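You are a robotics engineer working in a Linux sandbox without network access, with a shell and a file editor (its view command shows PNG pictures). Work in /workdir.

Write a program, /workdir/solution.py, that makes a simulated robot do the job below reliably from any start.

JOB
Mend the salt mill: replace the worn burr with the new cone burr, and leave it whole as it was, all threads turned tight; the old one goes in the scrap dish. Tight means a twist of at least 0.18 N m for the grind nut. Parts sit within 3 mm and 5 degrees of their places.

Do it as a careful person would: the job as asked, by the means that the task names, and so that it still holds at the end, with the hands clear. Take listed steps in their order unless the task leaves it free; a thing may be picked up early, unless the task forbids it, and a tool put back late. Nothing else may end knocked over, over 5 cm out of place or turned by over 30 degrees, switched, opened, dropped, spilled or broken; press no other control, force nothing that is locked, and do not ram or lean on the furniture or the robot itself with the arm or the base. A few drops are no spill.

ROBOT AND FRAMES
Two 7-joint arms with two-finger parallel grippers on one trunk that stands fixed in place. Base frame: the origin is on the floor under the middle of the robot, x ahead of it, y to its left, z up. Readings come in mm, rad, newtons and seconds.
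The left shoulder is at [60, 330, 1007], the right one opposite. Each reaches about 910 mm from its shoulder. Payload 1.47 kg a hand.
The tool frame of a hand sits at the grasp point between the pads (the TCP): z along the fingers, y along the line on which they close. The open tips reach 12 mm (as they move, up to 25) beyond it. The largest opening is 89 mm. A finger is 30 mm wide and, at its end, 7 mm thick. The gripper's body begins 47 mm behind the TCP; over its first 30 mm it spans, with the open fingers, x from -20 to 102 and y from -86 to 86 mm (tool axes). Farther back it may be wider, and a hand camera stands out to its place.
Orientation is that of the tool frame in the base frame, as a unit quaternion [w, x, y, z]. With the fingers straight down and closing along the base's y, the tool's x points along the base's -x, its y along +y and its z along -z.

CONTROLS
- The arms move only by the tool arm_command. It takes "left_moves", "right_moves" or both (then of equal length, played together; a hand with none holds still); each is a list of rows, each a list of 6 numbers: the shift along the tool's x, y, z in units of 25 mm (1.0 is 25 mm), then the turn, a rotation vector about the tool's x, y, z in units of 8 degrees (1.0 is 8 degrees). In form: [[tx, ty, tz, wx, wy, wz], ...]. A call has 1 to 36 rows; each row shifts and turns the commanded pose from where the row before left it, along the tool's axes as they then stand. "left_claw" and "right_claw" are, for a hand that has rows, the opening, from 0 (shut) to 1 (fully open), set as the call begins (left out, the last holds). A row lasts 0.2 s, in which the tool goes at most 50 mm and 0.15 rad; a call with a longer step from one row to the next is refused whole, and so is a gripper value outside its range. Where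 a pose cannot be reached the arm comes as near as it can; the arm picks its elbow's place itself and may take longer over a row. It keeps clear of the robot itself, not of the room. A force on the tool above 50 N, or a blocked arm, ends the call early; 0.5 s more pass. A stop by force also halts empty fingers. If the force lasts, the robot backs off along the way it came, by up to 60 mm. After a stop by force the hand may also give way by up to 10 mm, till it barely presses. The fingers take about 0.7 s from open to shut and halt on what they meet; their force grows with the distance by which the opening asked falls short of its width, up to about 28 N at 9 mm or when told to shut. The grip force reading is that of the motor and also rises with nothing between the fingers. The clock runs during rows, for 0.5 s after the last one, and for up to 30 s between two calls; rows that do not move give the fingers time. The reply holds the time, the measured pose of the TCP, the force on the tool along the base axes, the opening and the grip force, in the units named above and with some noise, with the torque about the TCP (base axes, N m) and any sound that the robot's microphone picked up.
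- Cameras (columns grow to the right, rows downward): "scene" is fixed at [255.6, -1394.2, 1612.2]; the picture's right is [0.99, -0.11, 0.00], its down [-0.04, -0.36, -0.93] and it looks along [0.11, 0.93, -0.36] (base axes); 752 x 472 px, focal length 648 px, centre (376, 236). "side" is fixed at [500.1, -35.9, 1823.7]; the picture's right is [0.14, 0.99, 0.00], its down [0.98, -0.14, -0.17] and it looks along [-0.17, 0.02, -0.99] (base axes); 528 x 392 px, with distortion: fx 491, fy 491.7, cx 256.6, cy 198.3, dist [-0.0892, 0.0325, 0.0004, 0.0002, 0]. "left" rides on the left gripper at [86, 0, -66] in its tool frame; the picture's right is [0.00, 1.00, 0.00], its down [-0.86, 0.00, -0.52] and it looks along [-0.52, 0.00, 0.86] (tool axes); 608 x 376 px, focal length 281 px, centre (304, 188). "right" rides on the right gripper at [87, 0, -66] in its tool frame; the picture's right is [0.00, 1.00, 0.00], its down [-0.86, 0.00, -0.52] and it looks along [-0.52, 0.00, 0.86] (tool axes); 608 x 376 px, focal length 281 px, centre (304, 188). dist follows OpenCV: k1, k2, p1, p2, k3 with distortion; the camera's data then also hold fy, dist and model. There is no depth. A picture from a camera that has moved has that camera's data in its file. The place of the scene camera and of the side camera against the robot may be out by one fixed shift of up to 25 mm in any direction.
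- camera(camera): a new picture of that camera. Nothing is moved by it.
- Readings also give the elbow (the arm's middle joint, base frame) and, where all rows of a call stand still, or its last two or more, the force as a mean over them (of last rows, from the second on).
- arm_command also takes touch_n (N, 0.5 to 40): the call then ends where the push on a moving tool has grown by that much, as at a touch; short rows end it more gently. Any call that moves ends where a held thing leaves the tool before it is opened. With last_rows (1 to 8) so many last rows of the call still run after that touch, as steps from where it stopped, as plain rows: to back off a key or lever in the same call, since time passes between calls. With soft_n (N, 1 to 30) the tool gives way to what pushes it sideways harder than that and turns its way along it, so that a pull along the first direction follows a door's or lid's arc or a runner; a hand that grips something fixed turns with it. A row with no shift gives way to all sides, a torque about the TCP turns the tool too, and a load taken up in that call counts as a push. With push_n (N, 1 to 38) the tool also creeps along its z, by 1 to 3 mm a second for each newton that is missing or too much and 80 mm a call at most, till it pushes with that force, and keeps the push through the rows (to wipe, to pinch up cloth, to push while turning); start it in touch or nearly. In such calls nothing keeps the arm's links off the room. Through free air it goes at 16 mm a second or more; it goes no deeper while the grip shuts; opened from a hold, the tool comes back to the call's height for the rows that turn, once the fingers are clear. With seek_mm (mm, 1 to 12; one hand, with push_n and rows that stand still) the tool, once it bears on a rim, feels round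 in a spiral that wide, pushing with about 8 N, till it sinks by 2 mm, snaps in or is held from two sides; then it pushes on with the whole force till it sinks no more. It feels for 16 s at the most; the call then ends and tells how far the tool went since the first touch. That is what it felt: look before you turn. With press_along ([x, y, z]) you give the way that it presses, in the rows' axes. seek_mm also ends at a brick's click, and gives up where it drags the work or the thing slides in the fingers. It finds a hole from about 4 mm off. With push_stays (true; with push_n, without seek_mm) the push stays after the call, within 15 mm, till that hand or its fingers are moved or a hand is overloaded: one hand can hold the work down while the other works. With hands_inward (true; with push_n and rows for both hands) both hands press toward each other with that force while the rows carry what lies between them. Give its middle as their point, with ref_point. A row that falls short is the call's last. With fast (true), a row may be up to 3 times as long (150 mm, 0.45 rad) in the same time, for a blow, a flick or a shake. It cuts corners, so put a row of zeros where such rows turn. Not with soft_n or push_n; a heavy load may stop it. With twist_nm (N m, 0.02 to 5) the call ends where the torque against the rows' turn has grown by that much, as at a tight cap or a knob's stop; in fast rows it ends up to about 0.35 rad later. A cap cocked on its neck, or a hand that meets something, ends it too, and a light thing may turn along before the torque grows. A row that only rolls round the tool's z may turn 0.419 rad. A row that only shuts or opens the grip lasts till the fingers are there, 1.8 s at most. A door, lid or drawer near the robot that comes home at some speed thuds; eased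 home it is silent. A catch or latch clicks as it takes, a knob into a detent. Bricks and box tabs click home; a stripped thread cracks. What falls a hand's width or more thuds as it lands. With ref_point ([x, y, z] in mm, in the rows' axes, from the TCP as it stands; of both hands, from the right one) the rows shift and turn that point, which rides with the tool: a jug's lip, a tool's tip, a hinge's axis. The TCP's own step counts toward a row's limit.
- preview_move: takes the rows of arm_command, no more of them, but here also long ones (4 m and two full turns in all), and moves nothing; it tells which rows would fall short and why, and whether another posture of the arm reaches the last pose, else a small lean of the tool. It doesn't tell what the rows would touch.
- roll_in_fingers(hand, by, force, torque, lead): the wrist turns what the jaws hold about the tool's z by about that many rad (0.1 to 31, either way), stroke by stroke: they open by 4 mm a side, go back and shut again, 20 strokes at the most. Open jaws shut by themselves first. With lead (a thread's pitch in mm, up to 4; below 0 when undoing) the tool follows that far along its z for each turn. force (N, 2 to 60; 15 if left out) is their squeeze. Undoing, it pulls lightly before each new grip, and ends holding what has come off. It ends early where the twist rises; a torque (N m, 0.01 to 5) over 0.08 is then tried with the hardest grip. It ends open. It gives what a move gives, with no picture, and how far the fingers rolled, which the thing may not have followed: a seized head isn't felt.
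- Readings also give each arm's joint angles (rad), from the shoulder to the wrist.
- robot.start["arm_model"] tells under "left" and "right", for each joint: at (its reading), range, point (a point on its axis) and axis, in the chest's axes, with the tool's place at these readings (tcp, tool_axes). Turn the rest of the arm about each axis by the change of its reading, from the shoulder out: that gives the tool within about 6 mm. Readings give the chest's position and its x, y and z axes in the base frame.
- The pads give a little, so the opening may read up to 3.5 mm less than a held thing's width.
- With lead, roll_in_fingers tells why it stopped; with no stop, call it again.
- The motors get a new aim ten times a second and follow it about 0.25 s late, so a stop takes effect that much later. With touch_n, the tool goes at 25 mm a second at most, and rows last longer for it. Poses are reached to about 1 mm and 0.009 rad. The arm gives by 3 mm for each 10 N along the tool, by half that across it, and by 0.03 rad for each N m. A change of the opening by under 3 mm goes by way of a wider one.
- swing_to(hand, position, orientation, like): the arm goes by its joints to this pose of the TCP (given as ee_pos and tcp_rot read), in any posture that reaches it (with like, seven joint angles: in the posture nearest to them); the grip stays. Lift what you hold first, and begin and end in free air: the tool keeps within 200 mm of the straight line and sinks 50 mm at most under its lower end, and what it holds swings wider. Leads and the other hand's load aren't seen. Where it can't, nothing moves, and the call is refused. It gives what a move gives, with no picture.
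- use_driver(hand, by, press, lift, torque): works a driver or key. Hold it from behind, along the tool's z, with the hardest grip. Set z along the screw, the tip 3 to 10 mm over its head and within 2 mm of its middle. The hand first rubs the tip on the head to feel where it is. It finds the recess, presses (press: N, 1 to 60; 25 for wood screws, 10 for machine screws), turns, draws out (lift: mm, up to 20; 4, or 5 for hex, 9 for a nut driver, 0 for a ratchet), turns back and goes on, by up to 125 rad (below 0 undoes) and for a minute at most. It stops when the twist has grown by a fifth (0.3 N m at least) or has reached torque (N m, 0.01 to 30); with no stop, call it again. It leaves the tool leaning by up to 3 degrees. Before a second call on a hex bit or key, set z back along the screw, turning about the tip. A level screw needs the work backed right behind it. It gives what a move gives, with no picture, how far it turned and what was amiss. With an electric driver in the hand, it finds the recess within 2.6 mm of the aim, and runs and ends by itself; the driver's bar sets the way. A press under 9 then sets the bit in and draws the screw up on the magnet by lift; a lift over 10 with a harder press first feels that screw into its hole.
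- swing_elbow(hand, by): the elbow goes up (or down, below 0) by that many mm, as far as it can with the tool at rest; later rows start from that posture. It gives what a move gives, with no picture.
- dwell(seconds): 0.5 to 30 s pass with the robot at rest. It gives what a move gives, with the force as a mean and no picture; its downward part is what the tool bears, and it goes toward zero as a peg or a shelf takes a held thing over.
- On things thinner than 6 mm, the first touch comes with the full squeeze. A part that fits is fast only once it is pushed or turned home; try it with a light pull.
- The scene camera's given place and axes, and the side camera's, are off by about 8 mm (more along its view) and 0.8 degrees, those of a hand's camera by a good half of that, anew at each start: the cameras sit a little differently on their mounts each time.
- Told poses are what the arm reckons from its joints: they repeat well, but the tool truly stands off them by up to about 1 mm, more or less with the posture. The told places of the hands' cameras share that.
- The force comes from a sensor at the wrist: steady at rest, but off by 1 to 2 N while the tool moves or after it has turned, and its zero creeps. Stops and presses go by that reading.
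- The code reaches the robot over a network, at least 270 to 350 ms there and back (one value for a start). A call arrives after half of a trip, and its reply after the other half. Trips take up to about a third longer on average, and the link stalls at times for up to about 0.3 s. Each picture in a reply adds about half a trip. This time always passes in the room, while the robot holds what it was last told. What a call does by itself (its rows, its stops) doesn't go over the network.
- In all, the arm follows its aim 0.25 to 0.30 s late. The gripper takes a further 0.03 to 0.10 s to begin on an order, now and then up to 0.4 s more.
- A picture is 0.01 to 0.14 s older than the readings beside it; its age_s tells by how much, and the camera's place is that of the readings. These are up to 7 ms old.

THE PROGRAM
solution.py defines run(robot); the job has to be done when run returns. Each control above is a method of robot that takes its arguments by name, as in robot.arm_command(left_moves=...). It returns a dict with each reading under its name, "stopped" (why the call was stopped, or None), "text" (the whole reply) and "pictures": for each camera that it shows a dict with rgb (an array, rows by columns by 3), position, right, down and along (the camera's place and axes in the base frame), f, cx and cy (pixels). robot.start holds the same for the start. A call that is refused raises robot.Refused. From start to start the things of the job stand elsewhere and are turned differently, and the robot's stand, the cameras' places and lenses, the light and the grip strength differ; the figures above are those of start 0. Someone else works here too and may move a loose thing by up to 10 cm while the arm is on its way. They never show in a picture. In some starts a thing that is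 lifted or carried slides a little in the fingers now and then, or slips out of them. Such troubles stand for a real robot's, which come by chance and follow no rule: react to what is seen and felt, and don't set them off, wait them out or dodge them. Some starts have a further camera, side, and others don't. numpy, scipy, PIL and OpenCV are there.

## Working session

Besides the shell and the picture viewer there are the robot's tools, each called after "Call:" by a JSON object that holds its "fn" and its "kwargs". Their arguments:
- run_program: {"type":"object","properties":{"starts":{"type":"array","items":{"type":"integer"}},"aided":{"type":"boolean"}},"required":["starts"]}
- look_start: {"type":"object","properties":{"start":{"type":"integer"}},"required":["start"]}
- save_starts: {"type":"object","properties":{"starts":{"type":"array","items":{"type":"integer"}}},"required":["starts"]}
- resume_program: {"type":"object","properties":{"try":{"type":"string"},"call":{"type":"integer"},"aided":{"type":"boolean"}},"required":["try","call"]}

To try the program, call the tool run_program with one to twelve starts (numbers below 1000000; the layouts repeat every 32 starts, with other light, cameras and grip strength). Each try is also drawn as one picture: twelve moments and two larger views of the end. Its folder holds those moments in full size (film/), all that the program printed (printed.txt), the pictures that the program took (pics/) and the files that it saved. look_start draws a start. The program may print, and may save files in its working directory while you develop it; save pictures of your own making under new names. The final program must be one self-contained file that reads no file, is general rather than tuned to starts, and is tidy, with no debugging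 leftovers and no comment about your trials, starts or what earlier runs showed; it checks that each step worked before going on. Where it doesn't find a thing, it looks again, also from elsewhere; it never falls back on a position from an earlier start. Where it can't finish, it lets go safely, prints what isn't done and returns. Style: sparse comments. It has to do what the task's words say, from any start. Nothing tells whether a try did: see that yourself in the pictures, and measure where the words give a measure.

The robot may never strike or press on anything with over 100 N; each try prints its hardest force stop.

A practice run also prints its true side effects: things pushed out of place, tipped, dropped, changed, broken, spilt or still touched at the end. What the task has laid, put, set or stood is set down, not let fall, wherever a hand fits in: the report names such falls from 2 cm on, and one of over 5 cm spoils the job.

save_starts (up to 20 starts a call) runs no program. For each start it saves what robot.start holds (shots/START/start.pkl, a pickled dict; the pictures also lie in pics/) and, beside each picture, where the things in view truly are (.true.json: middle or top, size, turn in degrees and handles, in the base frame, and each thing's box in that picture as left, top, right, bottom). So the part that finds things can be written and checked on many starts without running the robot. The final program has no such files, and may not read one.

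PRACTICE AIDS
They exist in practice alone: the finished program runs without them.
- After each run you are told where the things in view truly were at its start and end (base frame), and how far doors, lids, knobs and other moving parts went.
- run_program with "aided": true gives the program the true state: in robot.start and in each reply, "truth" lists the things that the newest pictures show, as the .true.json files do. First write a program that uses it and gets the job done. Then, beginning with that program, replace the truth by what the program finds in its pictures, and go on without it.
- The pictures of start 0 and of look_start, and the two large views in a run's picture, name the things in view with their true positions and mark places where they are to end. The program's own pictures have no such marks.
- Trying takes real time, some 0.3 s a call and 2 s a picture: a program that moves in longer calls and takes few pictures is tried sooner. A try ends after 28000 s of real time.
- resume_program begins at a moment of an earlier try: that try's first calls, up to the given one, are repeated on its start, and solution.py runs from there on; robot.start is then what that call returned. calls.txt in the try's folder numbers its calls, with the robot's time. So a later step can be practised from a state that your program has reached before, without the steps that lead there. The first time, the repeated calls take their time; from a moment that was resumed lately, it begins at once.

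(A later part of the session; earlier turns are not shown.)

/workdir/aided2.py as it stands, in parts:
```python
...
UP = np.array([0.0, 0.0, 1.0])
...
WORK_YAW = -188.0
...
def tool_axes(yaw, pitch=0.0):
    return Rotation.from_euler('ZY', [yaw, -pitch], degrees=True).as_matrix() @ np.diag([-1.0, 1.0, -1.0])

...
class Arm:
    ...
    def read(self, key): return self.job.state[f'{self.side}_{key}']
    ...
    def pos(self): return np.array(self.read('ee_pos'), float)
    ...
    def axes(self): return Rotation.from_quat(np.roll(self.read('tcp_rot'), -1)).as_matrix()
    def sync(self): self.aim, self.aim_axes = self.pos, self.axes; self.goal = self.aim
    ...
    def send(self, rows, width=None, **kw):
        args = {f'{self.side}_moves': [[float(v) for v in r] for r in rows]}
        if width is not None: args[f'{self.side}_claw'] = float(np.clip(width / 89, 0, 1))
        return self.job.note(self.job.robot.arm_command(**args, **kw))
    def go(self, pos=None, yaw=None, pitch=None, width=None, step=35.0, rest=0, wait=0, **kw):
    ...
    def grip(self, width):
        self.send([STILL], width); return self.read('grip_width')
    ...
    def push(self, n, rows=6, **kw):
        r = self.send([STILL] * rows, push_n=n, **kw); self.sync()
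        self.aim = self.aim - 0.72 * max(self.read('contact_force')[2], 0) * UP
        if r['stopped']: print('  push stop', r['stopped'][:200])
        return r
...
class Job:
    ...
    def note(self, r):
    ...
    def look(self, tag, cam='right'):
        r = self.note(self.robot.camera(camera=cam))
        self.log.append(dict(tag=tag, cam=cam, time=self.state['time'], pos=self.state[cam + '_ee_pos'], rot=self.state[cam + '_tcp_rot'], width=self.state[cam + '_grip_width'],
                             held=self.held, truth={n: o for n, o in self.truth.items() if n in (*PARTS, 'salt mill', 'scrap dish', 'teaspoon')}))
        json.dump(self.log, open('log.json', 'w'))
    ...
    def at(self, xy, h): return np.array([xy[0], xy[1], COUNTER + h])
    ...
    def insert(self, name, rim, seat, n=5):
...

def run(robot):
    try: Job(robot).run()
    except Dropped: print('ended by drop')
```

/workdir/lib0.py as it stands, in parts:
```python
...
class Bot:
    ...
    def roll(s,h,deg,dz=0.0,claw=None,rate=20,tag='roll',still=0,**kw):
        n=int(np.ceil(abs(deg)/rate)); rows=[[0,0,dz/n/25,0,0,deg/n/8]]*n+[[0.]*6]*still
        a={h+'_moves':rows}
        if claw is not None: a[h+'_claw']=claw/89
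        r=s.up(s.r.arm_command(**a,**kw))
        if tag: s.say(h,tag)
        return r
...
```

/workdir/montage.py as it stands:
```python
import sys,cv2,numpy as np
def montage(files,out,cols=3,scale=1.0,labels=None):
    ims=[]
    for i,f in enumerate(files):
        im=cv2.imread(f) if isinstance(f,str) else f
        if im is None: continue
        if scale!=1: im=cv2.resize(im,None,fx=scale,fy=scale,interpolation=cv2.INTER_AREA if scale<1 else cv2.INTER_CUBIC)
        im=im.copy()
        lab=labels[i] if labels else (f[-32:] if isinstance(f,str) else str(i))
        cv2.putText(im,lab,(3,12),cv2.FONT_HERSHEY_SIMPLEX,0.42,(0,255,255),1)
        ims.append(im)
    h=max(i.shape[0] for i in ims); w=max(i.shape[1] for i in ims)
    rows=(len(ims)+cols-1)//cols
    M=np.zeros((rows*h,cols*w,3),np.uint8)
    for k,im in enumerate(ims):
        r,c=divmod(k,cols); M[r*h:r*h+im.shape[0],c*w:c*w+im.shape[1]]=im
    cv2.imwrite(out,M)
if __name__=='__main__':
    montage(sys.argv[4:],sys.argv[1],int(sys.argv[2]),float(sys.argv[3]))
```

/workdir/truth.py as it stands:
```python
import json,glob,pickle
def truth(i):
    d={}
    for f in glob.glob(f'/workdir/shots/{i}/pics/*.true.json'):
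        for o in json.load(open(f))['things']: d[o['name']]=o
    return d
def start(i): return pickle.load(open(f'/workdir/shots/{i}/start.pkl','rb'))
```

View /workdir/runs/017_start6/film.png

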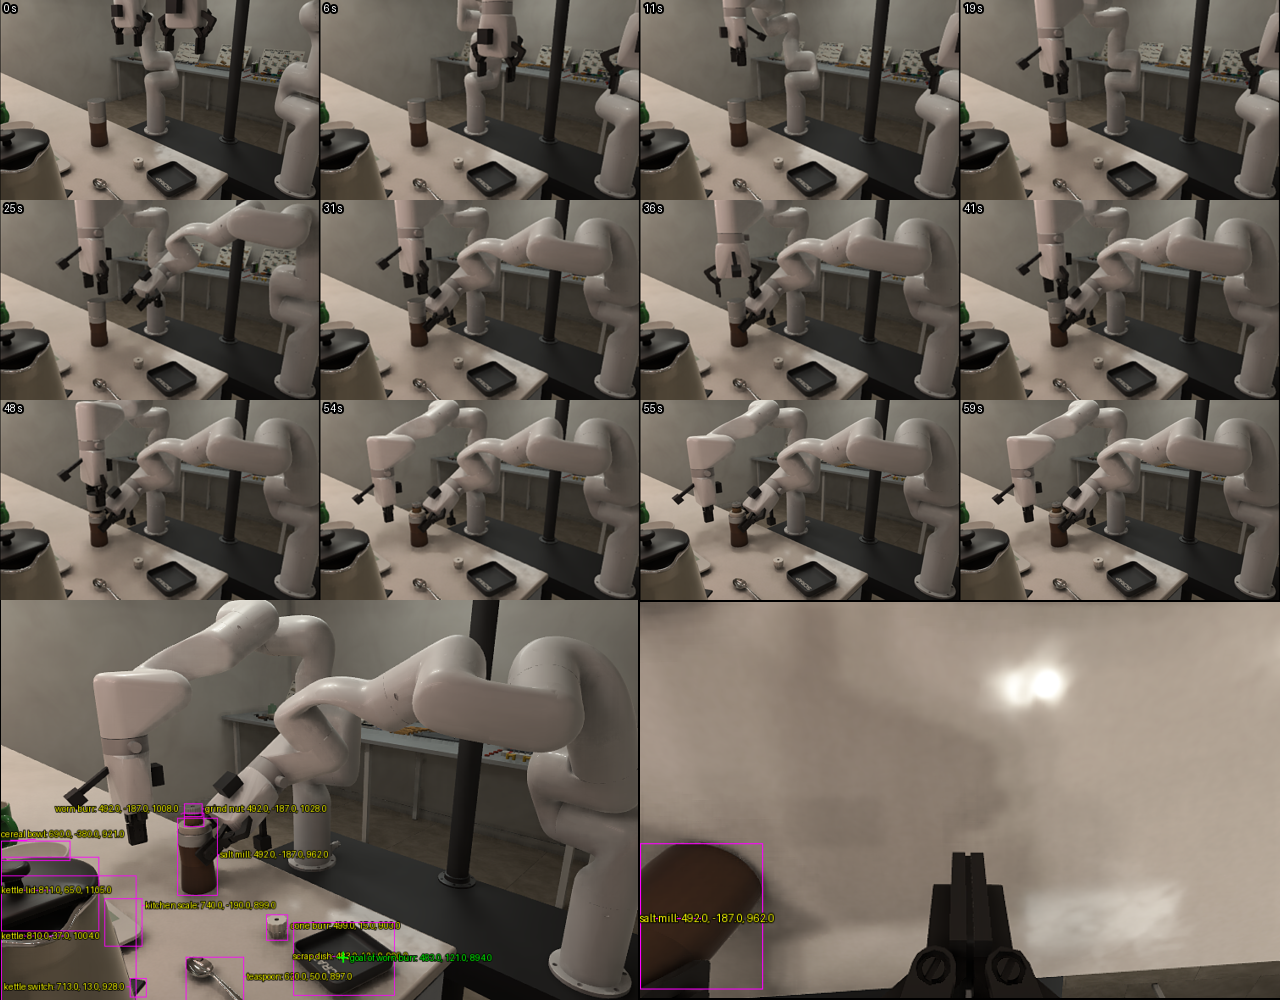

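```bash
cd /workdir && cat kin.py; python3 - <<'E'
import sys; sys.path.insert(0,'.')
from truth import *
s=start(5); print(s['arm_model']['right'])
E
```

```text
import numpy as np
from scipy.spatial.transform import Rotation as Rot
from scipy.optimize import least_squares
class Kin:
    def __init__(s,m,chest=(0,0,1007)):
        s.q0=np.array(m['at']); s.lo,s.hi=np.array(m['range']).T
        s.pt=np.array(m['point'])+chest; s.ax=np.array(m['axis']); s.ax/=np.linalg.norm(s.ax,axis=1)[:,None]
        s.tcp=np.array(m['tcp'])+chest; s.R=np.array(m['tool_axes']).T
    def fk(s,q,full=False):
        R=np.eye(3);t=np.zeros(3);P=[]
        for i in range(7):
            P.append(R@s.pt[i]+t)
            Ri=Rot.from_rotvec(s.ax[i]*(q[i]-s.q0[i])).as_matrix()
            t=R@(s.pt[i]-Ri@s.pt[i])+t; R=R@Ri
        p=R@s.tcp+t
        return (p,R@s.R,np.array(P)) if full else (p,R@s.R)
    def ik(s,p,R,q,w=1.0):
        q=np.clip(q,s.lo+.06,s.hi-.06)
        def f(x):
            a,B=s.fk(x); return np.r_[a-p,200*Rot.from_matrix(B@R.T).as_rotvec(),w*(x-q)]
        r=least_squares(f,q,bounds=(s.lo+.05,s.hi-.05),max_nfev=60)
        return r.x,np.linalg.norm(r.fun[:6])
{'at': [1.1397, -0.73234, -0.3817, 1.81113, -0.27908, 2.01027, -2.41309], 'range': [[-3.05433, 3.05433], [-2.02458, 2.05949], [-3.05433, 3.05433], [-0.05236, 3.15905], [-3.05433, 3.05433], [-1.65806, 3.10669], [-3.05433, 3.05433]], 'point': [[60.0, -330.0, 0.0], [60.0, -330.0, 0.0], [-21.8, -508.0, 217.9], [11.1, -483.2, 250.5], [232.9, -313.9, 463.6], [232.9, -313.9, 463.6], [289.6, -263.3, 366.7]], 'axis': [[0.0, 0.0, 1.0], [-0.9085, 0.4178, 0.0], [-0.2793, -0.6074, 0.7437], [-0.7274, 0.6394, 0.249], [0.6753, 0.6024, 0.4256], [-0.6656, 0.7463, -0.0003], [0.0003, -0.0001, -1.0]], 'slides': [False, False, False,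 False, False, False, False], 'tcp': [289.7, -263.4, 216.9], 'tool_axes': [[-1.0, 0.0001, -0.0003], [0.0001, 1.0, -0.0001], [0.0003, -0.0001, -1.0]]}
```

```bash
cd /workdir && python3 - <<'E'
import sys; sys.path.insert(0,'.')
from truth import *; from kin import *; from aided2 import tool_axes
s=start(5); KR=Kin(s['arm_model']['right']); KL=Kin(s['arm_model']['left'])
def seg(P,n=25): return np.vstack([np.linspace(P[i],P[i+1],n) for i in range(len(P)-1)])
def chain(K,q):
    p,R,P=K.fk(q,True); return np.vstack([P[[1,2,3,4,6]],p-100*R[:,2]])
def left(m,yaw,q0=[0.597,0.621,0.216,1.489,-1.377,0.597,-1.515]):
    d=np.array([np.cos(np.radians(yaw)),np.sin(np.radians(yaw)),0]); q,e=KL.ik(np.r_[m,966]-8*d,tool_axes(yaw,55),np.array(q0)); return q
print(KL.fk([0.597,0.621,0.216,1.489,-1.377,0.597,-1.515],True)[2].round())
for name,m,q in [('5 bad',(645,-246),[0.545,0.497,-0.63,1.15,0.283,1.576,1.34]),('5 -188',(645,-246),[0.456,0.473,-0.457,1.14,0.209,1.574,0.182]),('4 ok',(655,-146),[0.461,0.597,-0.283,0.979,0.155,1.585,1.765]),('1 ok',(522,-59),[0.447,0.201,0.094,1.539,-0.014,1.405,2.077])]:
    for yaw in (-8,-20,-30):
        ql=left(m,yaw); A=seg(chain(KR,q)); B=seg(chain(KL,ql)); D=np.linalg.norm(A[:,None]-B[None],axis=2)
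        print(name,yaw,[ (int(D[i*25:(i+1)*25].min()), int(np.unravel_index(D[i*25:(i+1)*25].argmin(),(25,125))[1])) for i in range(5)], ql.round(2))
E
python3 montage.py v/m.png 2 1.6 runs/017_start5/film/08*.png runs/017_start2/film/09*.png; python3 -c "
import cv2; print(cv2.imread('/workdir/runs/017_start5/film/00_0s.png').shape)"
```

```text
[[  60.  330. 1007.]
 [  60.  330. 1007.]
 [ 201.  234. 1245.]
 [ 229.  201. 1215.]
 [ 460.  -42. 1111.]
 [ 460.  -42. 1111.]
 [ 525. -128. 1052.]]
5 bad -8 [(321, 68), (283, 71), (219, 74), (217, 105), (176, 118)] [ 0.75  0.9   0.27  1.05 -1.27  0.79 -1.66]
5 bad -20 [(355, 68), (320, 71), (247, 84), (218, 105), (177, 119)] [ 0.65  0.83  0.3   1.2  -1.32  0.55 -1.76]
5 bad -30 [(387, 67), (354, 70), (263, 94), (218, 106), (177, 119)] [ 0.55  0.82  0.35  1.25 -1.32  0.37 -1.9 ]
5 -188 -8 [(330, 69), (289, 71), (221, 74), (216, 103), (175, 117)] [ 0.75  0.9   0.27  1.05 -1.27  0.79 -1.66]
5 -188 -20 [(365, 69), (326, 71), (247, 84), (215, 103), (174, 116)] [ 0.65  0.83  0.3   1.2  -1.32  0.55 -1.76]
5 -188 -30 [(397, 68), (360, 70), (263, 93), (214, 102), (173, 116)] [ 0.55  0.82  0.35  1.25 -1.32  0.37 -1.9 ]
4 ok -8 [(354, 70), (314, 72), (220, 81), (200, 109), (159, 123)] [ 0.6   0.62  0.22  1.49 -1.38  0.6  -1.52]
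4 ok -20 [(393, 69), (354, 86), (242, 90), (200, 109), (159, 123)] [ 0.51  0.6   0.22  1.55 -1.45  0.35 -1.61]
4 ok -30 [(425, 95), (376, 99), (255, 98), (200, 109), (159, 123)] [ 0.42  0.61  0.25  1.56 -1.45  0.16 -1.75]
1 ok -8 [(423, 97), (395, 80), (245, 81), (199, 93), (160, 123)] [ 0.6   0.14  0.22  2.13 -1.54  0.56 -1.21]
1 ok -20 [(446, 99), (425, 93), (256, 83), (199, 93), (160, 123)] [ 0.53  0.12  0.18  2.15 -1.76  0.31 -1.18]
1 ok -30 [(467, 99), (445, 99), (258, 80), (196, 90), (160, 123)] [ 0.41  0.14  0.22  2.1  -2.06  0.12 -1.04]
(400, 640, 3)
```

```bash
cd /workdir && python3 - <<'E'
import json,numpy as np
for s in (0,2,4,5,7,8,9,10,11,12,13):
    L=json.load(open(f'runs/017_start{s}/log.json'))
    out=[]
    for i,e in enumerate(L):
        if e['tag'].endswith('_held'):
            m=np.array(L[i-1]['truth']['salt mill']['centre'][:2]); m2=np.array(e['truth']['salt mill']['centre'][:2])
            out.append(f"{(np.array(e['pos'][:2])-m).round(1)}{(m2-m).astype(int)}")
    print(s,m,*out)
E
```

```text
0 [488.  19.] [ 0.4 -0.5][0 0] [0.4 0. ][0 0] [0.1 1.5][0 0] [-0.3 -0.3][-1  1]
2 [ 578. -197.] [-0.3 -1. ][-1 -1] [ 0.7 -8.4][1 2] [0.5 0.5][0 0] [ 1.3 -7.7][1 3]
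4 [ 655. -147.] [-0.1 -0.4][0 0] [-0.3 -0.1][0 0] [-0.3  1. ][ 0 -1] [ 0. -1.][0 1]
5 [ 645. -246.] [0. 0.][0 0] [-0.1 -0.5][ 0 -1] [-0.3  0.9][-1  0] [ 1.2 -7.5][2 3]
7 [ 583. -146.] [-0.2 -0.1][0 0] [-0.2 -0.8][-1  0] [0.5 0. ][0 1] [ 0.7 -1.1][0 0]
8 [ 555. -135.] [-0.2  0.6][0 0] [-0.3  0.5][0 0] [-0.7  0.6][0 0] [ 0.3 -0.5][0 0]
9 [471. -65.] [-0.9  0.9][-1  1] [ 0.2 -0.9][0 0] [0.4 0.7][0 1] [ 0.4 -0.4][0 0]
10 [567. -67.] [ 0.3 -0.4][0 0] [ 0.1 -0.7][0 0] [1.  0.3][0 0] [-0.7  0.8][0 2]
11 [ 582. -149.] [-0.2  0.8][0 0] [-0.4 -0.2][0 0] [-0.4  0.1][0 0] [-0.2  0. ][-1  0]
12 [ 541. -131.] [0.  0.7][0 0] [0.4 0.2][0 0] [-0.4 -0.7][-1  0] [ 0.3 -0.6][0 0]
13 [ 598. -156.] [-0.5  0.5][-1 -1] [ 0.1 -0.2][0 0] [0.6 0.8][0 0] [-0.1 -1. ][0 0]
```

View /workdir/v/m.png

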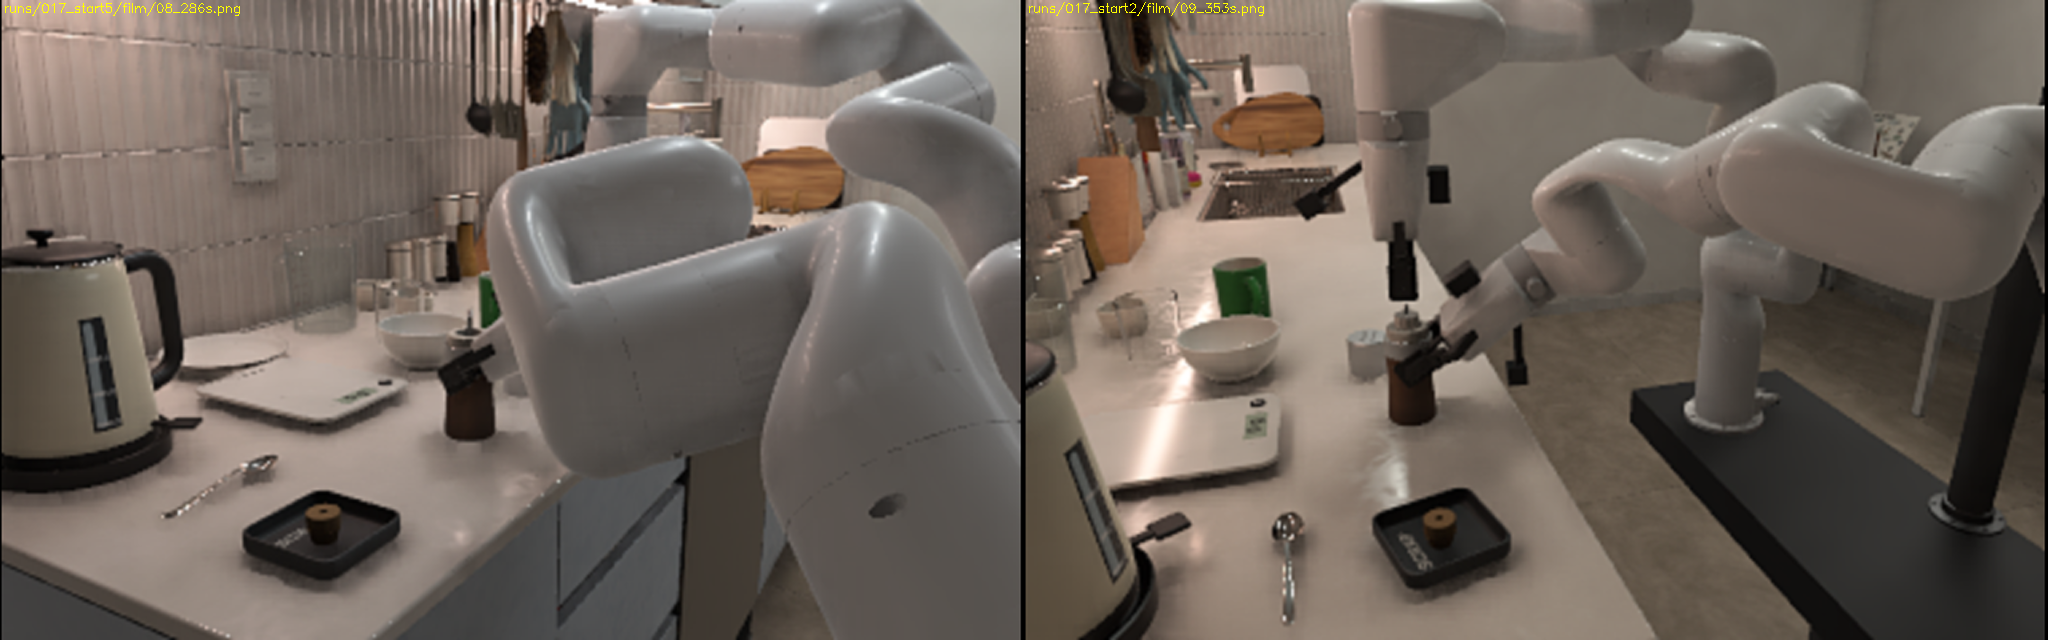

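```bash
cd /workdir && sed -n 15,24p runs/017_start2/calls.txt | tr '\n' ';'; python3 - <<'E'
src=open('aided2.py').read()
src=src[:src.index('def run(robot):')]
src+='''
def run(robot):
    J=Job(robot) if 'arm_model' in robot.start else None
    R,L=J.right,J.left
    y=np.degrees(np.arctan2(-R.axes[0,1],R.axes[1,1])); R.yaw=y+360*round((WORK_YAW-y)/360)
    def show(t): print(t,'R',R.pos,np.round(R.read('joint angles'),2),'L',L.pos,np.round(L.read('joint angles'),2),L.read('contact_force'))
    if R.read('grip_width')>70:
        show('at'); J.loaded=True
        p=np.array([578,-197,1075.]); R.aim=p; R.goal=p
        r=J.note(robot.swing_elbow(hand='right',by=60)); show('elbow up'); print(r['text'][:200])
        R.sync(); R.go(p,-188); show('-188'); R.go(p,-268); show('-268')
        R.go(p+40*UP,-188)
        q=np.array(R.read('joint angles')); like=q+[-0.45,0,0.55,0,-0.25,0,0]
        r=J.note(robot.swing_to(hand='right',position=R.pos.tolist(),orientation=R.read('tcp_rot'),like=like.tolist())); show('swung'); print(r['time'],r['text'][:200]); R.sync()
        for y in (-108,-268,-108,-268): R.go(p,y); show(y)
    else:
        J.held='mill cap'; J.look('x')
        for k in range(14):
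            r=R.send([[0,0,0.3,0,0,0]])
            o=J.truth['mill cap']; print(r['time'],R.pos,R.read('grip_width'),R.read('gripper_force'),o['centre'],o['tilt'],r['stopped'])
            if r['stopped']: break
'''
open('solution.py','w').write(src)
E
```

```text
15 28.5 s camera;16 29.1 s camera;17 31.4 s arm_command;18 33.5 s arm_command;19 36.4 s arm_command;20 36.7 s camera;21 39.7 s arm_command;22 40.0 s camera;23 43.1 s arm_command;24 44.6 s arm_command;
```

Call:
{"fn": "resume_program", "kwargs": {"try": "017_start2", "call": 22, "aided": true}}

```text
start 2: the program ran to its end; ended at 63 s after 9 calls; force stops 0; side effects: sm body is still touched; picture: runs/018_start2/film.png
truly, at the start (base frame, mm): salt mill middle [579.0, -196.0, 962.0], turned -102.0 degrees; cone burr middle [632.0, -56.0, 903.0], turned 151.0 degrees; mill cap middle [579.0, -196.0, 1020.0], turned -102.0 degrees; scrap top [589.0, 56.0, 894.0], turned -76.0 degrees; scrap dish middle [589.0, 56.0, 900.0], turned -76.0 degrees
truly, at the end (base frame, mm): salt mill middle [579.0, -196.0, 962.0], turned -102.0 degrees; cone burr middle [632.0, -56.0, 903.0], turned 151.0 degrees; mill cap middle [579.0, -196.0, 1020.0], turned -102.0 degrees; scrap top [589.0, 56.0, 894.0], turned -76.0 degrees; kitchen scale tare button middle [754.0, -245.0, 909.0], slid to -0.0 (shut 0.0, open 2.0); scrap dish middle [589.0, 56.0, 900.0], turned -76.0 degrees; kitchen scale middle [840.0, -190.0, 899.0], turned -90.0 degrees; teaspoon middle [720.0, 50.0, 897.0], turned -90.0 degrees; cereal bowl middle [790.0, -380.0, 921.0], turned -90.0 degrees; kettle switch middle [813.0, 12.0, 928.0], turned to 0.0 degrees (shut 0.0, open 14.0); cutlery drawer middle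 [701.0, -423.0, 750.0], slid to 0.0 (shut 0.0, open 420.0); kettle middle [910.0, 36.0, 1004.0], turned -90.0 degrees; kettle lid middle [911.0, 64.0, 1105.0], turned to -0.0 degrees (shut 0.0, open 82.0); tumbler middle [900.0, -470.0, 936.0], turned -90.0 degrees; kettle base middle [910.0, 68.0, 901.0], turned -90.0 degrees
truly, parts that move: kitchen scale tare button slides from 0 (shut) to 2 (open) mm: -0 at the start, -0 to -0 on the way, -0 at the end; kettle switch turns from 0 (shut) to 14 (open) degrees: 0 at the start, 0 to 0 on the way, 0 at the end; kettle lid turns from 0 (shut) to 82 (open) degrees: -0 at the start, -0 to -0 on the way, -0 at the end; cutlery drawer slides from 0 (shut) to 420 (open) mm: 0 at the start, 0 to 0 on the way, 0 at the end
at R [ 578.7 -205.3 1075.5] [ 0.78  0.23 -0.63  1.49  0.13  1.46  1.51] L [ 571.5 -192.8  966.8] [ 0.49  0.62  0.56  1.56 -1.56  0.83 -1.37] [-5.0, 7.4, 2.5]
elbow up R [ 578.7 -205.3 1075.5] [ 0.78  0.23 -0.63  1.49  0.13  1.46  1.51] L [ 571.6 -192.7  966.7] [ 0.49  0.62  0.56  1.56 -1.56  0.83 -1.37] [-4.9, 7.3, 2.5]
time: 41.4
left_ee_pos: [571.6, -192.7, 966.7]
left_tcp_rot: [0.465, 0.06, 0.882, -0.044]
left_contact_force: [-4.9, 7.3, 2.5]
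left_ft_torque: [-1.07, -0.49, -0.46]
left_grip_width: 55.1
left_gripper_
-188 R [ 577.6 -189.  1073.2] [ 0.66  0.23 -0.47  1.48  0.11  1.46  0.33] L [ 571.1 -194.8  966.7] [ 0.51  0.64  0.56  1.54 -1.54  0.87 -1.4 ] [-2.4, 1.8, 2.6]
-268 R [ 577.5 -190.1 1074.5] [ 0.81  0.25 -0.65  1.47  0.16  1.47  1.7 ] L [ 570.9 -194.4  966.5] [ 0.51  0.63  0.56  1.54 -1.54  0.87 -1.39] [-3.3, 3.6, 2.8]
swung R [ 576.6 -188.2 1113.9] [ 0.18  0.23  0.11  1.33 -0.02  1.58  0.42] L [ 570.9 -194.8  966.6] [ 0.51  0.64  0.56  1.54 -1.53  0.87 -1.4 ] [-2.8, 2.9, 3.5]
51.2 time: 51.2
left_ee_pos: [570.9, -194.8, 966.6]
left_tcp_rot: [0.461, 0.061, 0.885, -0.031]
left_contact_force: [-2.8, 2.9, 3.5]
left_ft_torque: [-0.11, -0.27, 0.01]
left_grip_width: 55.1
left_gripper_
-108 R [ 578.1 -196.2 1076.5] [ 0.07  0.2   0.21  1.48 -0.04  1.46 -0.98] L [ 570.4 -195.1  966.7] [ 0.51  0.64  0.56  1.54 -1.54  0.87 -1.4 ] [-3.4, 2.1, 3.1]
-268 R [ 578.1 -196.9 1076.3] [ 0.25  0.2  -0.    1.48  0.    1.46  1.78] L [ 570.5 -194.6  966.7] [ 0.51  0.63  0.56  1.54 -1.54  0.87 -1.4 ] [-3.5, 3.0, 2.6]
-108 R [ 577.8 -196.  1076. ] [ 0.07  0.2   0.21  1.48 -0.04  1.46 -0.98] L [ 570.1 -195.1  966.7] [ 0.51  0.63  0.56  1.54 -1.54  0.87 -1.4 ] [-3.2, 1.4, 2.2]
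-268 R [ 578.9 -197.4 1076.9] [ 0.26  0.2  -0.01  1.48  0.    1.46  1.79] L [ 571.5 -194.2  966.5] [ 0.51  0.63  0.56  1.54 -1.54  0.87 -1.4 ] [-2.2, 2.1, 1.6]
```

Call:
{"fn": "resume_program", "kwargs": {"try": "017_start6", "call": 30, "aided": true}}

```text
start 6: the program ran to its end; ended at 55 s after 4 calls; force stops 0; side effects: sm body is still touched; picture: runs/019_start6/film.png
truly, at the start (base frame, mm): salt mill middle [491.0, -187.0, 962.0], turned -45.0 degrees; cone burr middle [499.0, 15.0, 903.0], turned 9.0 degrees; mill cap middle [491.0, -187.0, 1020.0], turned -45.0 degrees; scrap top [483.0, 121.0, 894.0], turned -102.0 degrees; scrap dish middle [483.0, 121.0, 900.0], turned -102.0 degrees; teaspoon middle [620.0, 50.0, 897.0], turned -90.0 degrees; kettle lid middle [811.0, 65.0, 1105.0], turned to -0.0 degrees (shut 0.0, open 82.0); kettle switch middle [713.0, 13.0, 928.0], turned to 0.0 degrees (shut 0.0, open 14.0); kitchen scale tare button middle [654.0, -245.0, 909.0], slid to -0.0 (shut 0.0, open 2.0)
truly, at the end (base frame, mm): salt mill middle [492.0, -187.0, 962.0], turned -45.0 degrees; cone burr middle [499.0, 15.0, 903.0], turned 9.0 degrees; grind nut middle [492.0, -187.0, 1028.0], turned -45.0 degrees; mill cap middle [517.0, -348.0, 915.0], turned -39.0 degrees; worn burr middle [492.0, -187.0, 1008.0], turned -45.0 degrees; scrap top [483.0, 121.0, 894.0], turned -102.0 degrees; kitchen scale tare button middle [654.0, -245.0, 909.0], slid to -0.0 (shut 0.0, open 2.0); cereal bowl middle [690.0, -380.0, 921.0], turned -90.0 degrees; teaspoon middle [620.0, 50.0, 897.0], turned -90.0 degrees; kitchen scale middle [740.0, -190.0, 899.0], turned -90.0 degrees; kettle switch middle [713.0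, 13.0, 928.0], turned to 0.0 degrees (shut 0.0, open 14.0); scrap dish middle [483.0, 121.0, 900.0], turned -102.0 degrees; tumbler middle [800.0, -470.0, 936.0], turned -90.0 degrees; kettle middle [810.0, 37.0, 1004.0], turned -90.0 degrees; kettle base middle [810.0, 68.0, 901.0], turned -90.0 degrees; kettle lid middle [811.0, 65.0, 1105.0], turned to -0.0 degrees (shut 0.0, open 82.0)
truly, parts that move: kettle lid turns from 0 (shut) to 82 (open) degrees: -0 at the start, -0 to -0 on the way, -0 at the end; kettle switch turns from 0 (shut) to 14 (open) degrees: 0 at the start, 0 to 0 on the way, 0 at the end; kitchen scale tare button slides from 0 (shut) to 2 (open) mm: -0 at the start, -0 to -0 on the way, -0 at the end; cutlery drawer slides from 0 (shut) to 420 (open) mm: 0 at the start, 0 to 0 on the way, 0 at the end
52.9 [ 515.1 -347.1 1077.5] 55.2 28.1 [516.0, -347.0, 1065.0] 0 None
  [54.0] heard thud
  [54.0] SLID mill cap [ 0.8 -0.9 12.8  0. ] -> [  0.7  -0.4 148.3   0. ] tcp [ 514.5 -347.6 1070.3] w 49.9
54.0 [ 514.5 -347.6 1070.3] 49.9 2.2 [515.0, -347.0, 922.0] 0 None
  [55.1] SLID mill cap [  0.7  -0.4 148.3   0. ] -> [  2.4   0.6 155.2   0. ] tcp [ 514.7 -347.4 1070.2] w 0.0
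55.1 [ 514.7 -347.4 1070.2] 0.0 22.7 [517.0, -348.0, 915.0] 0 stopped in row 1 (right hand): the held thing left the tool; the commanded pose is now the measured one
```

```bash
cd /workdir
cat > data.py <<'E'
import json,glob,cv2,numpy as np,os
from scipy.spatial.transform import Rotation
RUNS=['runs/015_start1']+[f'runs/017_start{s}' for s in (0,2,4,5,7,8,9,10,11,12,13)]
def load(run):
    L=json.load(open(run+'/log.json'))
    fs=sorted(f for f in glob.glob(run+'/pics/*.png') if not os.path.basename(f).startswith('000_') and f.endswith(('right.png','left.png')))
    assert len(fs)==len(L),(run,len(fs),len(L))
    for e,f in zip(L,fs):
        e['file']=f; e['meta']=json.load(open(f[:-4]+'.json')); e['axes']=Rotation.from_quat(np.roll(e['rot'],-1)).as_matrix()
    return L
def pick(run,tag,cam='right'): return [e for e in load(run) if e['tag']==tag and e['cam']==cam]
def pic(e):
    d={k:(np.array(v) if isinstance(v,list) else v) for k,v in e['meta'].items()}
    d['rgb']=cv2.imread(e['file'])[:,:,::-1].copy(); return d
E
python3 - <<'E'
from data import *; from montage import montage
print(load(RUNS[1])[2]['meta'])
fs=[];lab=[]
for r in (RUNS[1],RUNS[3],RUNS[7],RUNS[10]):
    for e in pick(r,'survey'): fs.append(e['file']); lab.append(r[-7:])
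montage(fs,'v/m.png',3,0.75,lab)
E
```

```text
{'position': [313.3, -119.6, 1215.8], 'right': [-0.0004, 1.0, 0.0001], 'down': [0.8563, 0.0002, 0.5164], 'along': [0.5164, 0.0003, -0.8563], 'f': 280.8, 'cx': 304.0, 'cy': 188.0, 'age_s': 0.043}
```

View /workdir/v/m.png

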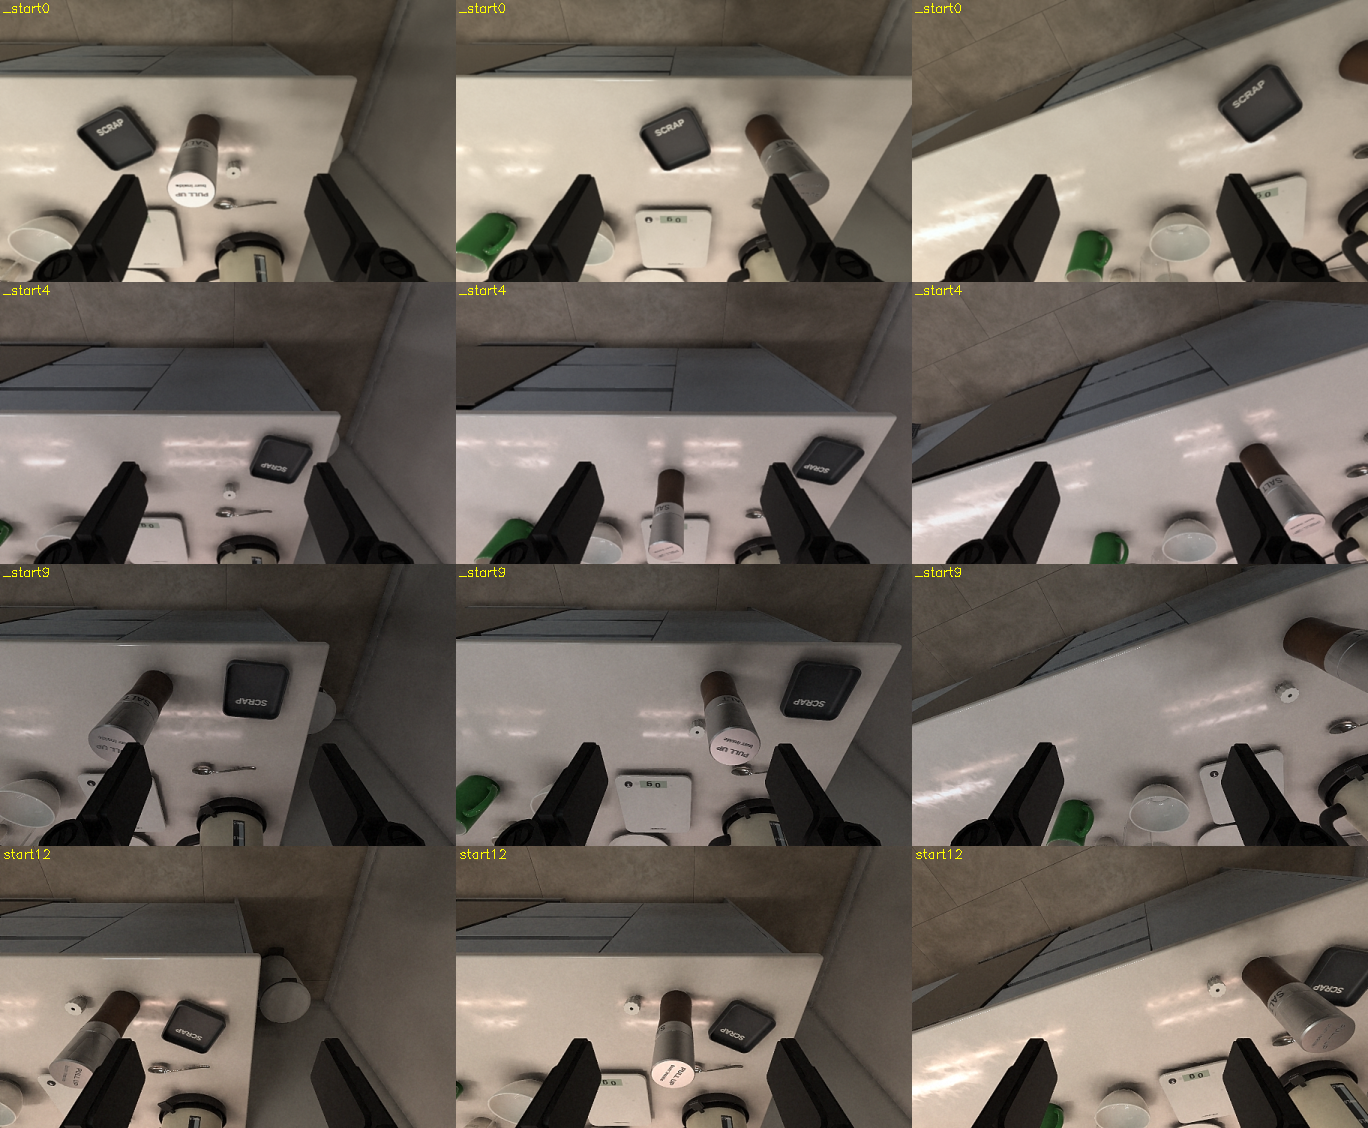

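```bash
cd /workdir && python3 - <<'E'
from data import *; from montage import montage
fs=[];lab=[]
tags=['cap_above','cap_held','nut_on','worn_on','bare_above','burr_on','far_cone burr','near_cone burr','over_cone burr','near_grind nut','over_grind nut','near_mill cap']
for r in (RUNS[1],RUNS[7],RUNS[3]):
    for t in tags:
        e=pick(r,t)[0]; im=cv2.imread(e['file'])
        fs.append(im[70:330,184:424]); lab.append(r[-2:]+t)
montage(fs,'v/m.png',6,1.0,lab)
E
```

```text
(no output)
```

View /workdir/v/m.png

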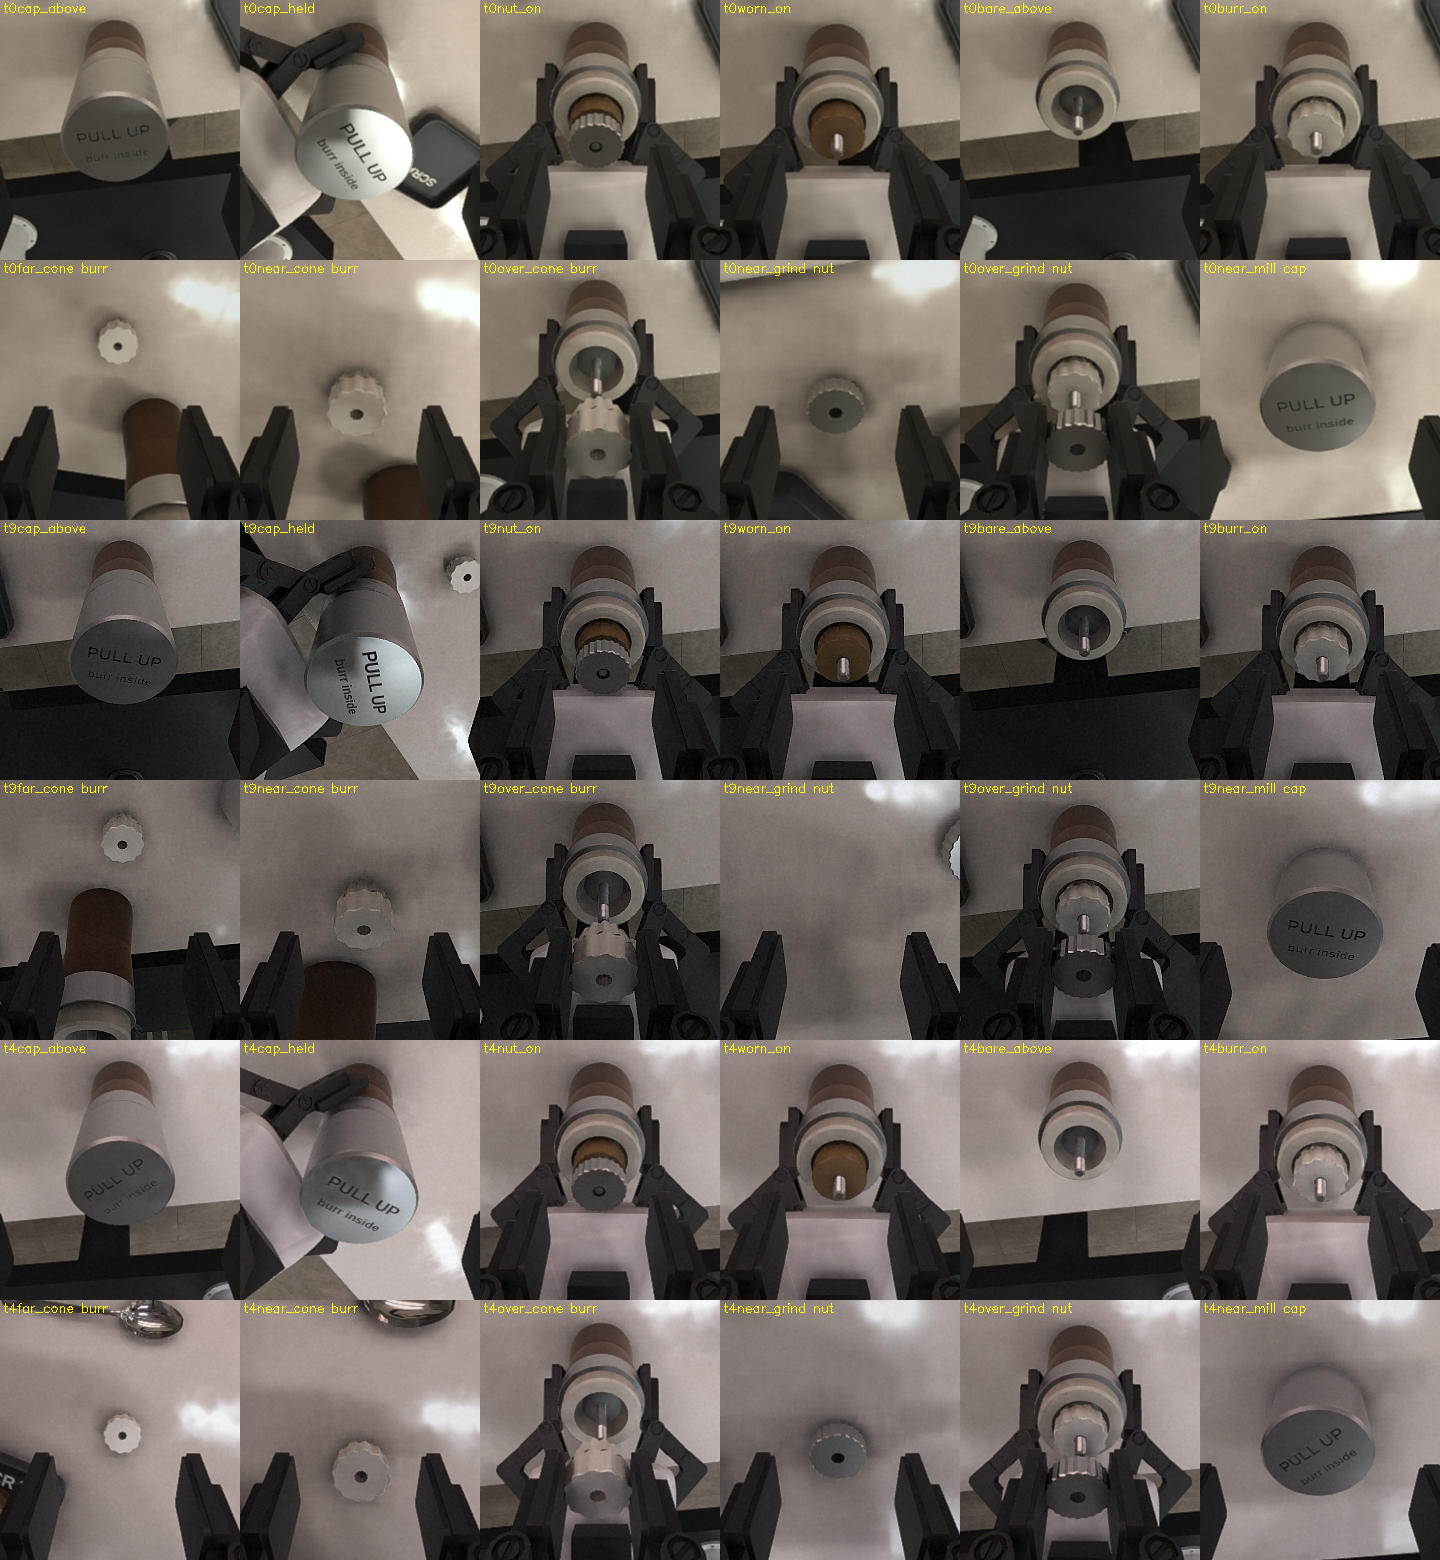

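```bash
cd /workdir
awk '$2>449 && $2<456' runs/017_start0/calls.txt | tr '\n' ';'; python3 - <<'E'
src=open('aided2.py').read()
src=src[:src.index('def run(robot):')]
src+='''
def run(robot):
    J=Job(robot); R,L=J.right,J.left
    y=np.degrees(np.arctan2(-R.axes[0,1],R.axes[1,1])); R.yaw=y+360*round((WORK_YAW-y)/360)
    ax=np.array([487.3,19.8]); R.grip(44); R.go(J.at(ax,180),WORK_YAW); J.look('x')
    R.go(J.at(ax,156.5),WORK_YAW+50,width=40); t0=R.read('ft_torque')[2]; l0=L.read('ft_torque')[2]; R.grip(0); J.loaded=True; T=[]
    for k in range(20):
        R.go(yaw=R.yaw-5); T.append((round(R.read('ft_torque')[2]-t0,2),round(L.read('ft_torque')[2]-l0,2),*[int(J.truth[n]['yaw']) for n in ('grind nut','cone burr','salt mill')]))
    print(T, J.truth['cone burr'],J.truth['grind nut'])
'''
open('solution.py','w').write(src)
E
python3 - <<'E'
from data import *
for e in load('runs/017_start0'):
    if e['tag'] in('burr_on','over_grind nut','nut_back','cap_back'): print(e['tag'],e['time'],[(n[:5],e['truth'][n]['centre'],e['truth'][n]['yaw'],e['truth'][n]['tilt']) for n in ('cone burr','grind nut','salt mill')])
E
```

```text
248 449.1 s arm_command;249 450.4 s arm_command;250 451.5 s arm_command;251 452.5 s arm_command;252 453.7 s arm_command;253 455.3 s arm_command;254 455.7 s camera;burr_on 303.3 [('cone ', [487.0, 20.0, 1008.0], -143.0, 0), ('grind', [614.0, -191.0, 897.0], -86.0, 0), ('salt ', [488.0, 20.0, 962.0], -88.0, 0)]
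over_grind nut 323.9 [('cone ', [488.0, 20.0, 1008.0], -143.0, 0), ('grind', [487.0, 19.0, 1052.0], -86.0, 0), ('salt ', [488.0, 20.0, 962.0], -88.0, 0)]
nut_back 455.3 [('cone ', [488.0, 20.0, 1008.0], 156.0, 0), ('grind', [487.0, 20.0, 1028.0], -127.0, 0), ('salt ', [487.0, 20.0, 962.0], -88.0, 0)]
cap_back 487.0 [('cone ', [488.0, 20.0, 1008.0], 156.0, 0), ('grind', [487.0, 20.0, 1028.0], -127.0, 0), ('salt ', [487.0, 20.0, 962.0], -88.0, 0)]
```

Call:
{"fn": "resume_program", "kwargs": {"try": "017_start0", "call": 251, "aided": true}}

```text
start 0: the program ran to its end; ended at 481 s after 25 calls; force stops 0; side effects: sm body is still touched; sm burr is still touched; sm nut is still touched; picture: runs/020_start0/film.png
truly, at the start (base frame, mm): salt mill middle [488.0, 19.0, 962.0], turned -90.0 degrees; cone burr middle [568.0, 72.0, 903.0], turned -152.0 degrees; mill cap middle [488.0, 19.0, 1020.0], turned -90.0 degrees; scrap top [506.0, -131.0, 894.0], turned 116.0 degrees; scrap dish middle [506.0, -131.0, 900.0], turned 116.0 degrees; teaspoon middle [670.0, 100.0, 897.0], turned -90.0 degrees
truly, at the end (base frame, mm): salt mill middle [487.0, 19.0, 962.0], turned -88.0 degrees; cone burr middle [488.0, 20.0, 1008.0], turned 155.0 degrees; grind nut middle [487.0, 19.0, 1028.0], turned -174.0 degrees; mill cap middle [564.0, -270.0, 915.0], turned -89.0 degrees; worn burr middle [506.0, -131.0, 907.0], turned -85.0 degrees; scrap top [506.0, -131.0, 894.0], turned 116.0 degrees; scrap dish middle [506.0, -131.0, 900.0], turned 116.0 degrees; teaspoon middle [670.0, 100.0, 897.0], turned -90.0 degrees; kettle switch middle [763.0, 62.0, 928.0], turned to 0.0 degrees (shut 0.0, open 14.0); kitchen scale tare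 button middle [704.0, -195.0, 909.0], slid to -0.0 (shut 0.0, open 2.0); kitchen scale middle [790.0, -140.0, 899.0], turned -90.0 degrees; kettle middle [860.0, 86.0, 1004.0], turned -90.0 degrees; kettle lid middle [861.0, 114.0, 1105.0], turned to -0.0 degrees (shut 0.0, open 82.0); kettle base middle [860.0, 118.0, 901.0], turned -90.0 degrees; cereal bowl middle [740.0, -330.0, 921.0], turned -90.0 degrees; store cupboard door middle [443.0, 50.0, 519.0], turned to 0.0 degrees (shut 0.0, open 100.0)
truly, parts that move: kettle switch turns from 0 (shut) to 14 (open) degrees: 0 at the start, 0 to 0 on the way, 0 at the end; kitchen scale tare button slides from 0 (shut) to 2 (open) mm: -0 at the start, -0 to -0 on the way, -0 at the end; kettle lid turns from 0 (shut) to 82 (open) degrees: -0 at the start, -0 to -0 on the way, -0 at the end; store cupboard door turns from 0 (shut) to 100 (open) degrees: 0 at the start, 0 to 0 on the way, 0 at the end; cutlery drawer slides from 0 (shut) to 420 (open) mm: 0 at the start, 0 to 0 on the way, 0 at the end; cloth drawer slides from 0 (shut) to 420 (open) mm: 0 at the start, 0 to 0 on the way, 0 at the end
[(0.25, -0.29, -130, 155, -88), (0.25, -0.3, -134, 155, -88), (0.22, -0.29, -139, 155, -88), (0.34, -0.3, -140, 155, -88), (0.24, -0.31, -141, 155, -88), (0.29, -0.28, -146, 155, -88), (0.26, -0.27, -150, 155, -88), (0.27, -0.29, -154, 155, -88), (0.27, -0.26, -157, 155, -88), (0.2, -0.24, -157, 155, -88), (0.19, -0.19, -158, 155, -88), (0.1, -0.11, -158, 156, -88), (0.25, -0.26, -158, 155, -88), (0.32, -0.33, -161, 155, -88), (0.3, -0.29, -165, 155, -88), (0.3, -0.34, -170, 155, -88), (0.28, -0.28, -172, 155, -88), (0.27, -0.29, -173, 155, -88), (0.22, -0.25, -174, 155, -88), (0.16, -0.24, -174, 155, -88)] {'name':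 'cone burr', 'centre': [488.0, 20.0, 1008.0], 'size': [29.0, 29.0, 26.0], 'yaw': 155.0, 'tilt': 0, 'foot_top_z': [995.0, 1021.0]} {'name': 'grind nut', 'centre': [487.0, 19.0, 1028.0], 'size': [28.0, 28.0, 14.0], 'yaw': -174.0, 'tilt': 0, 'foot_top_z': [1021.0, 1035.0]}
```

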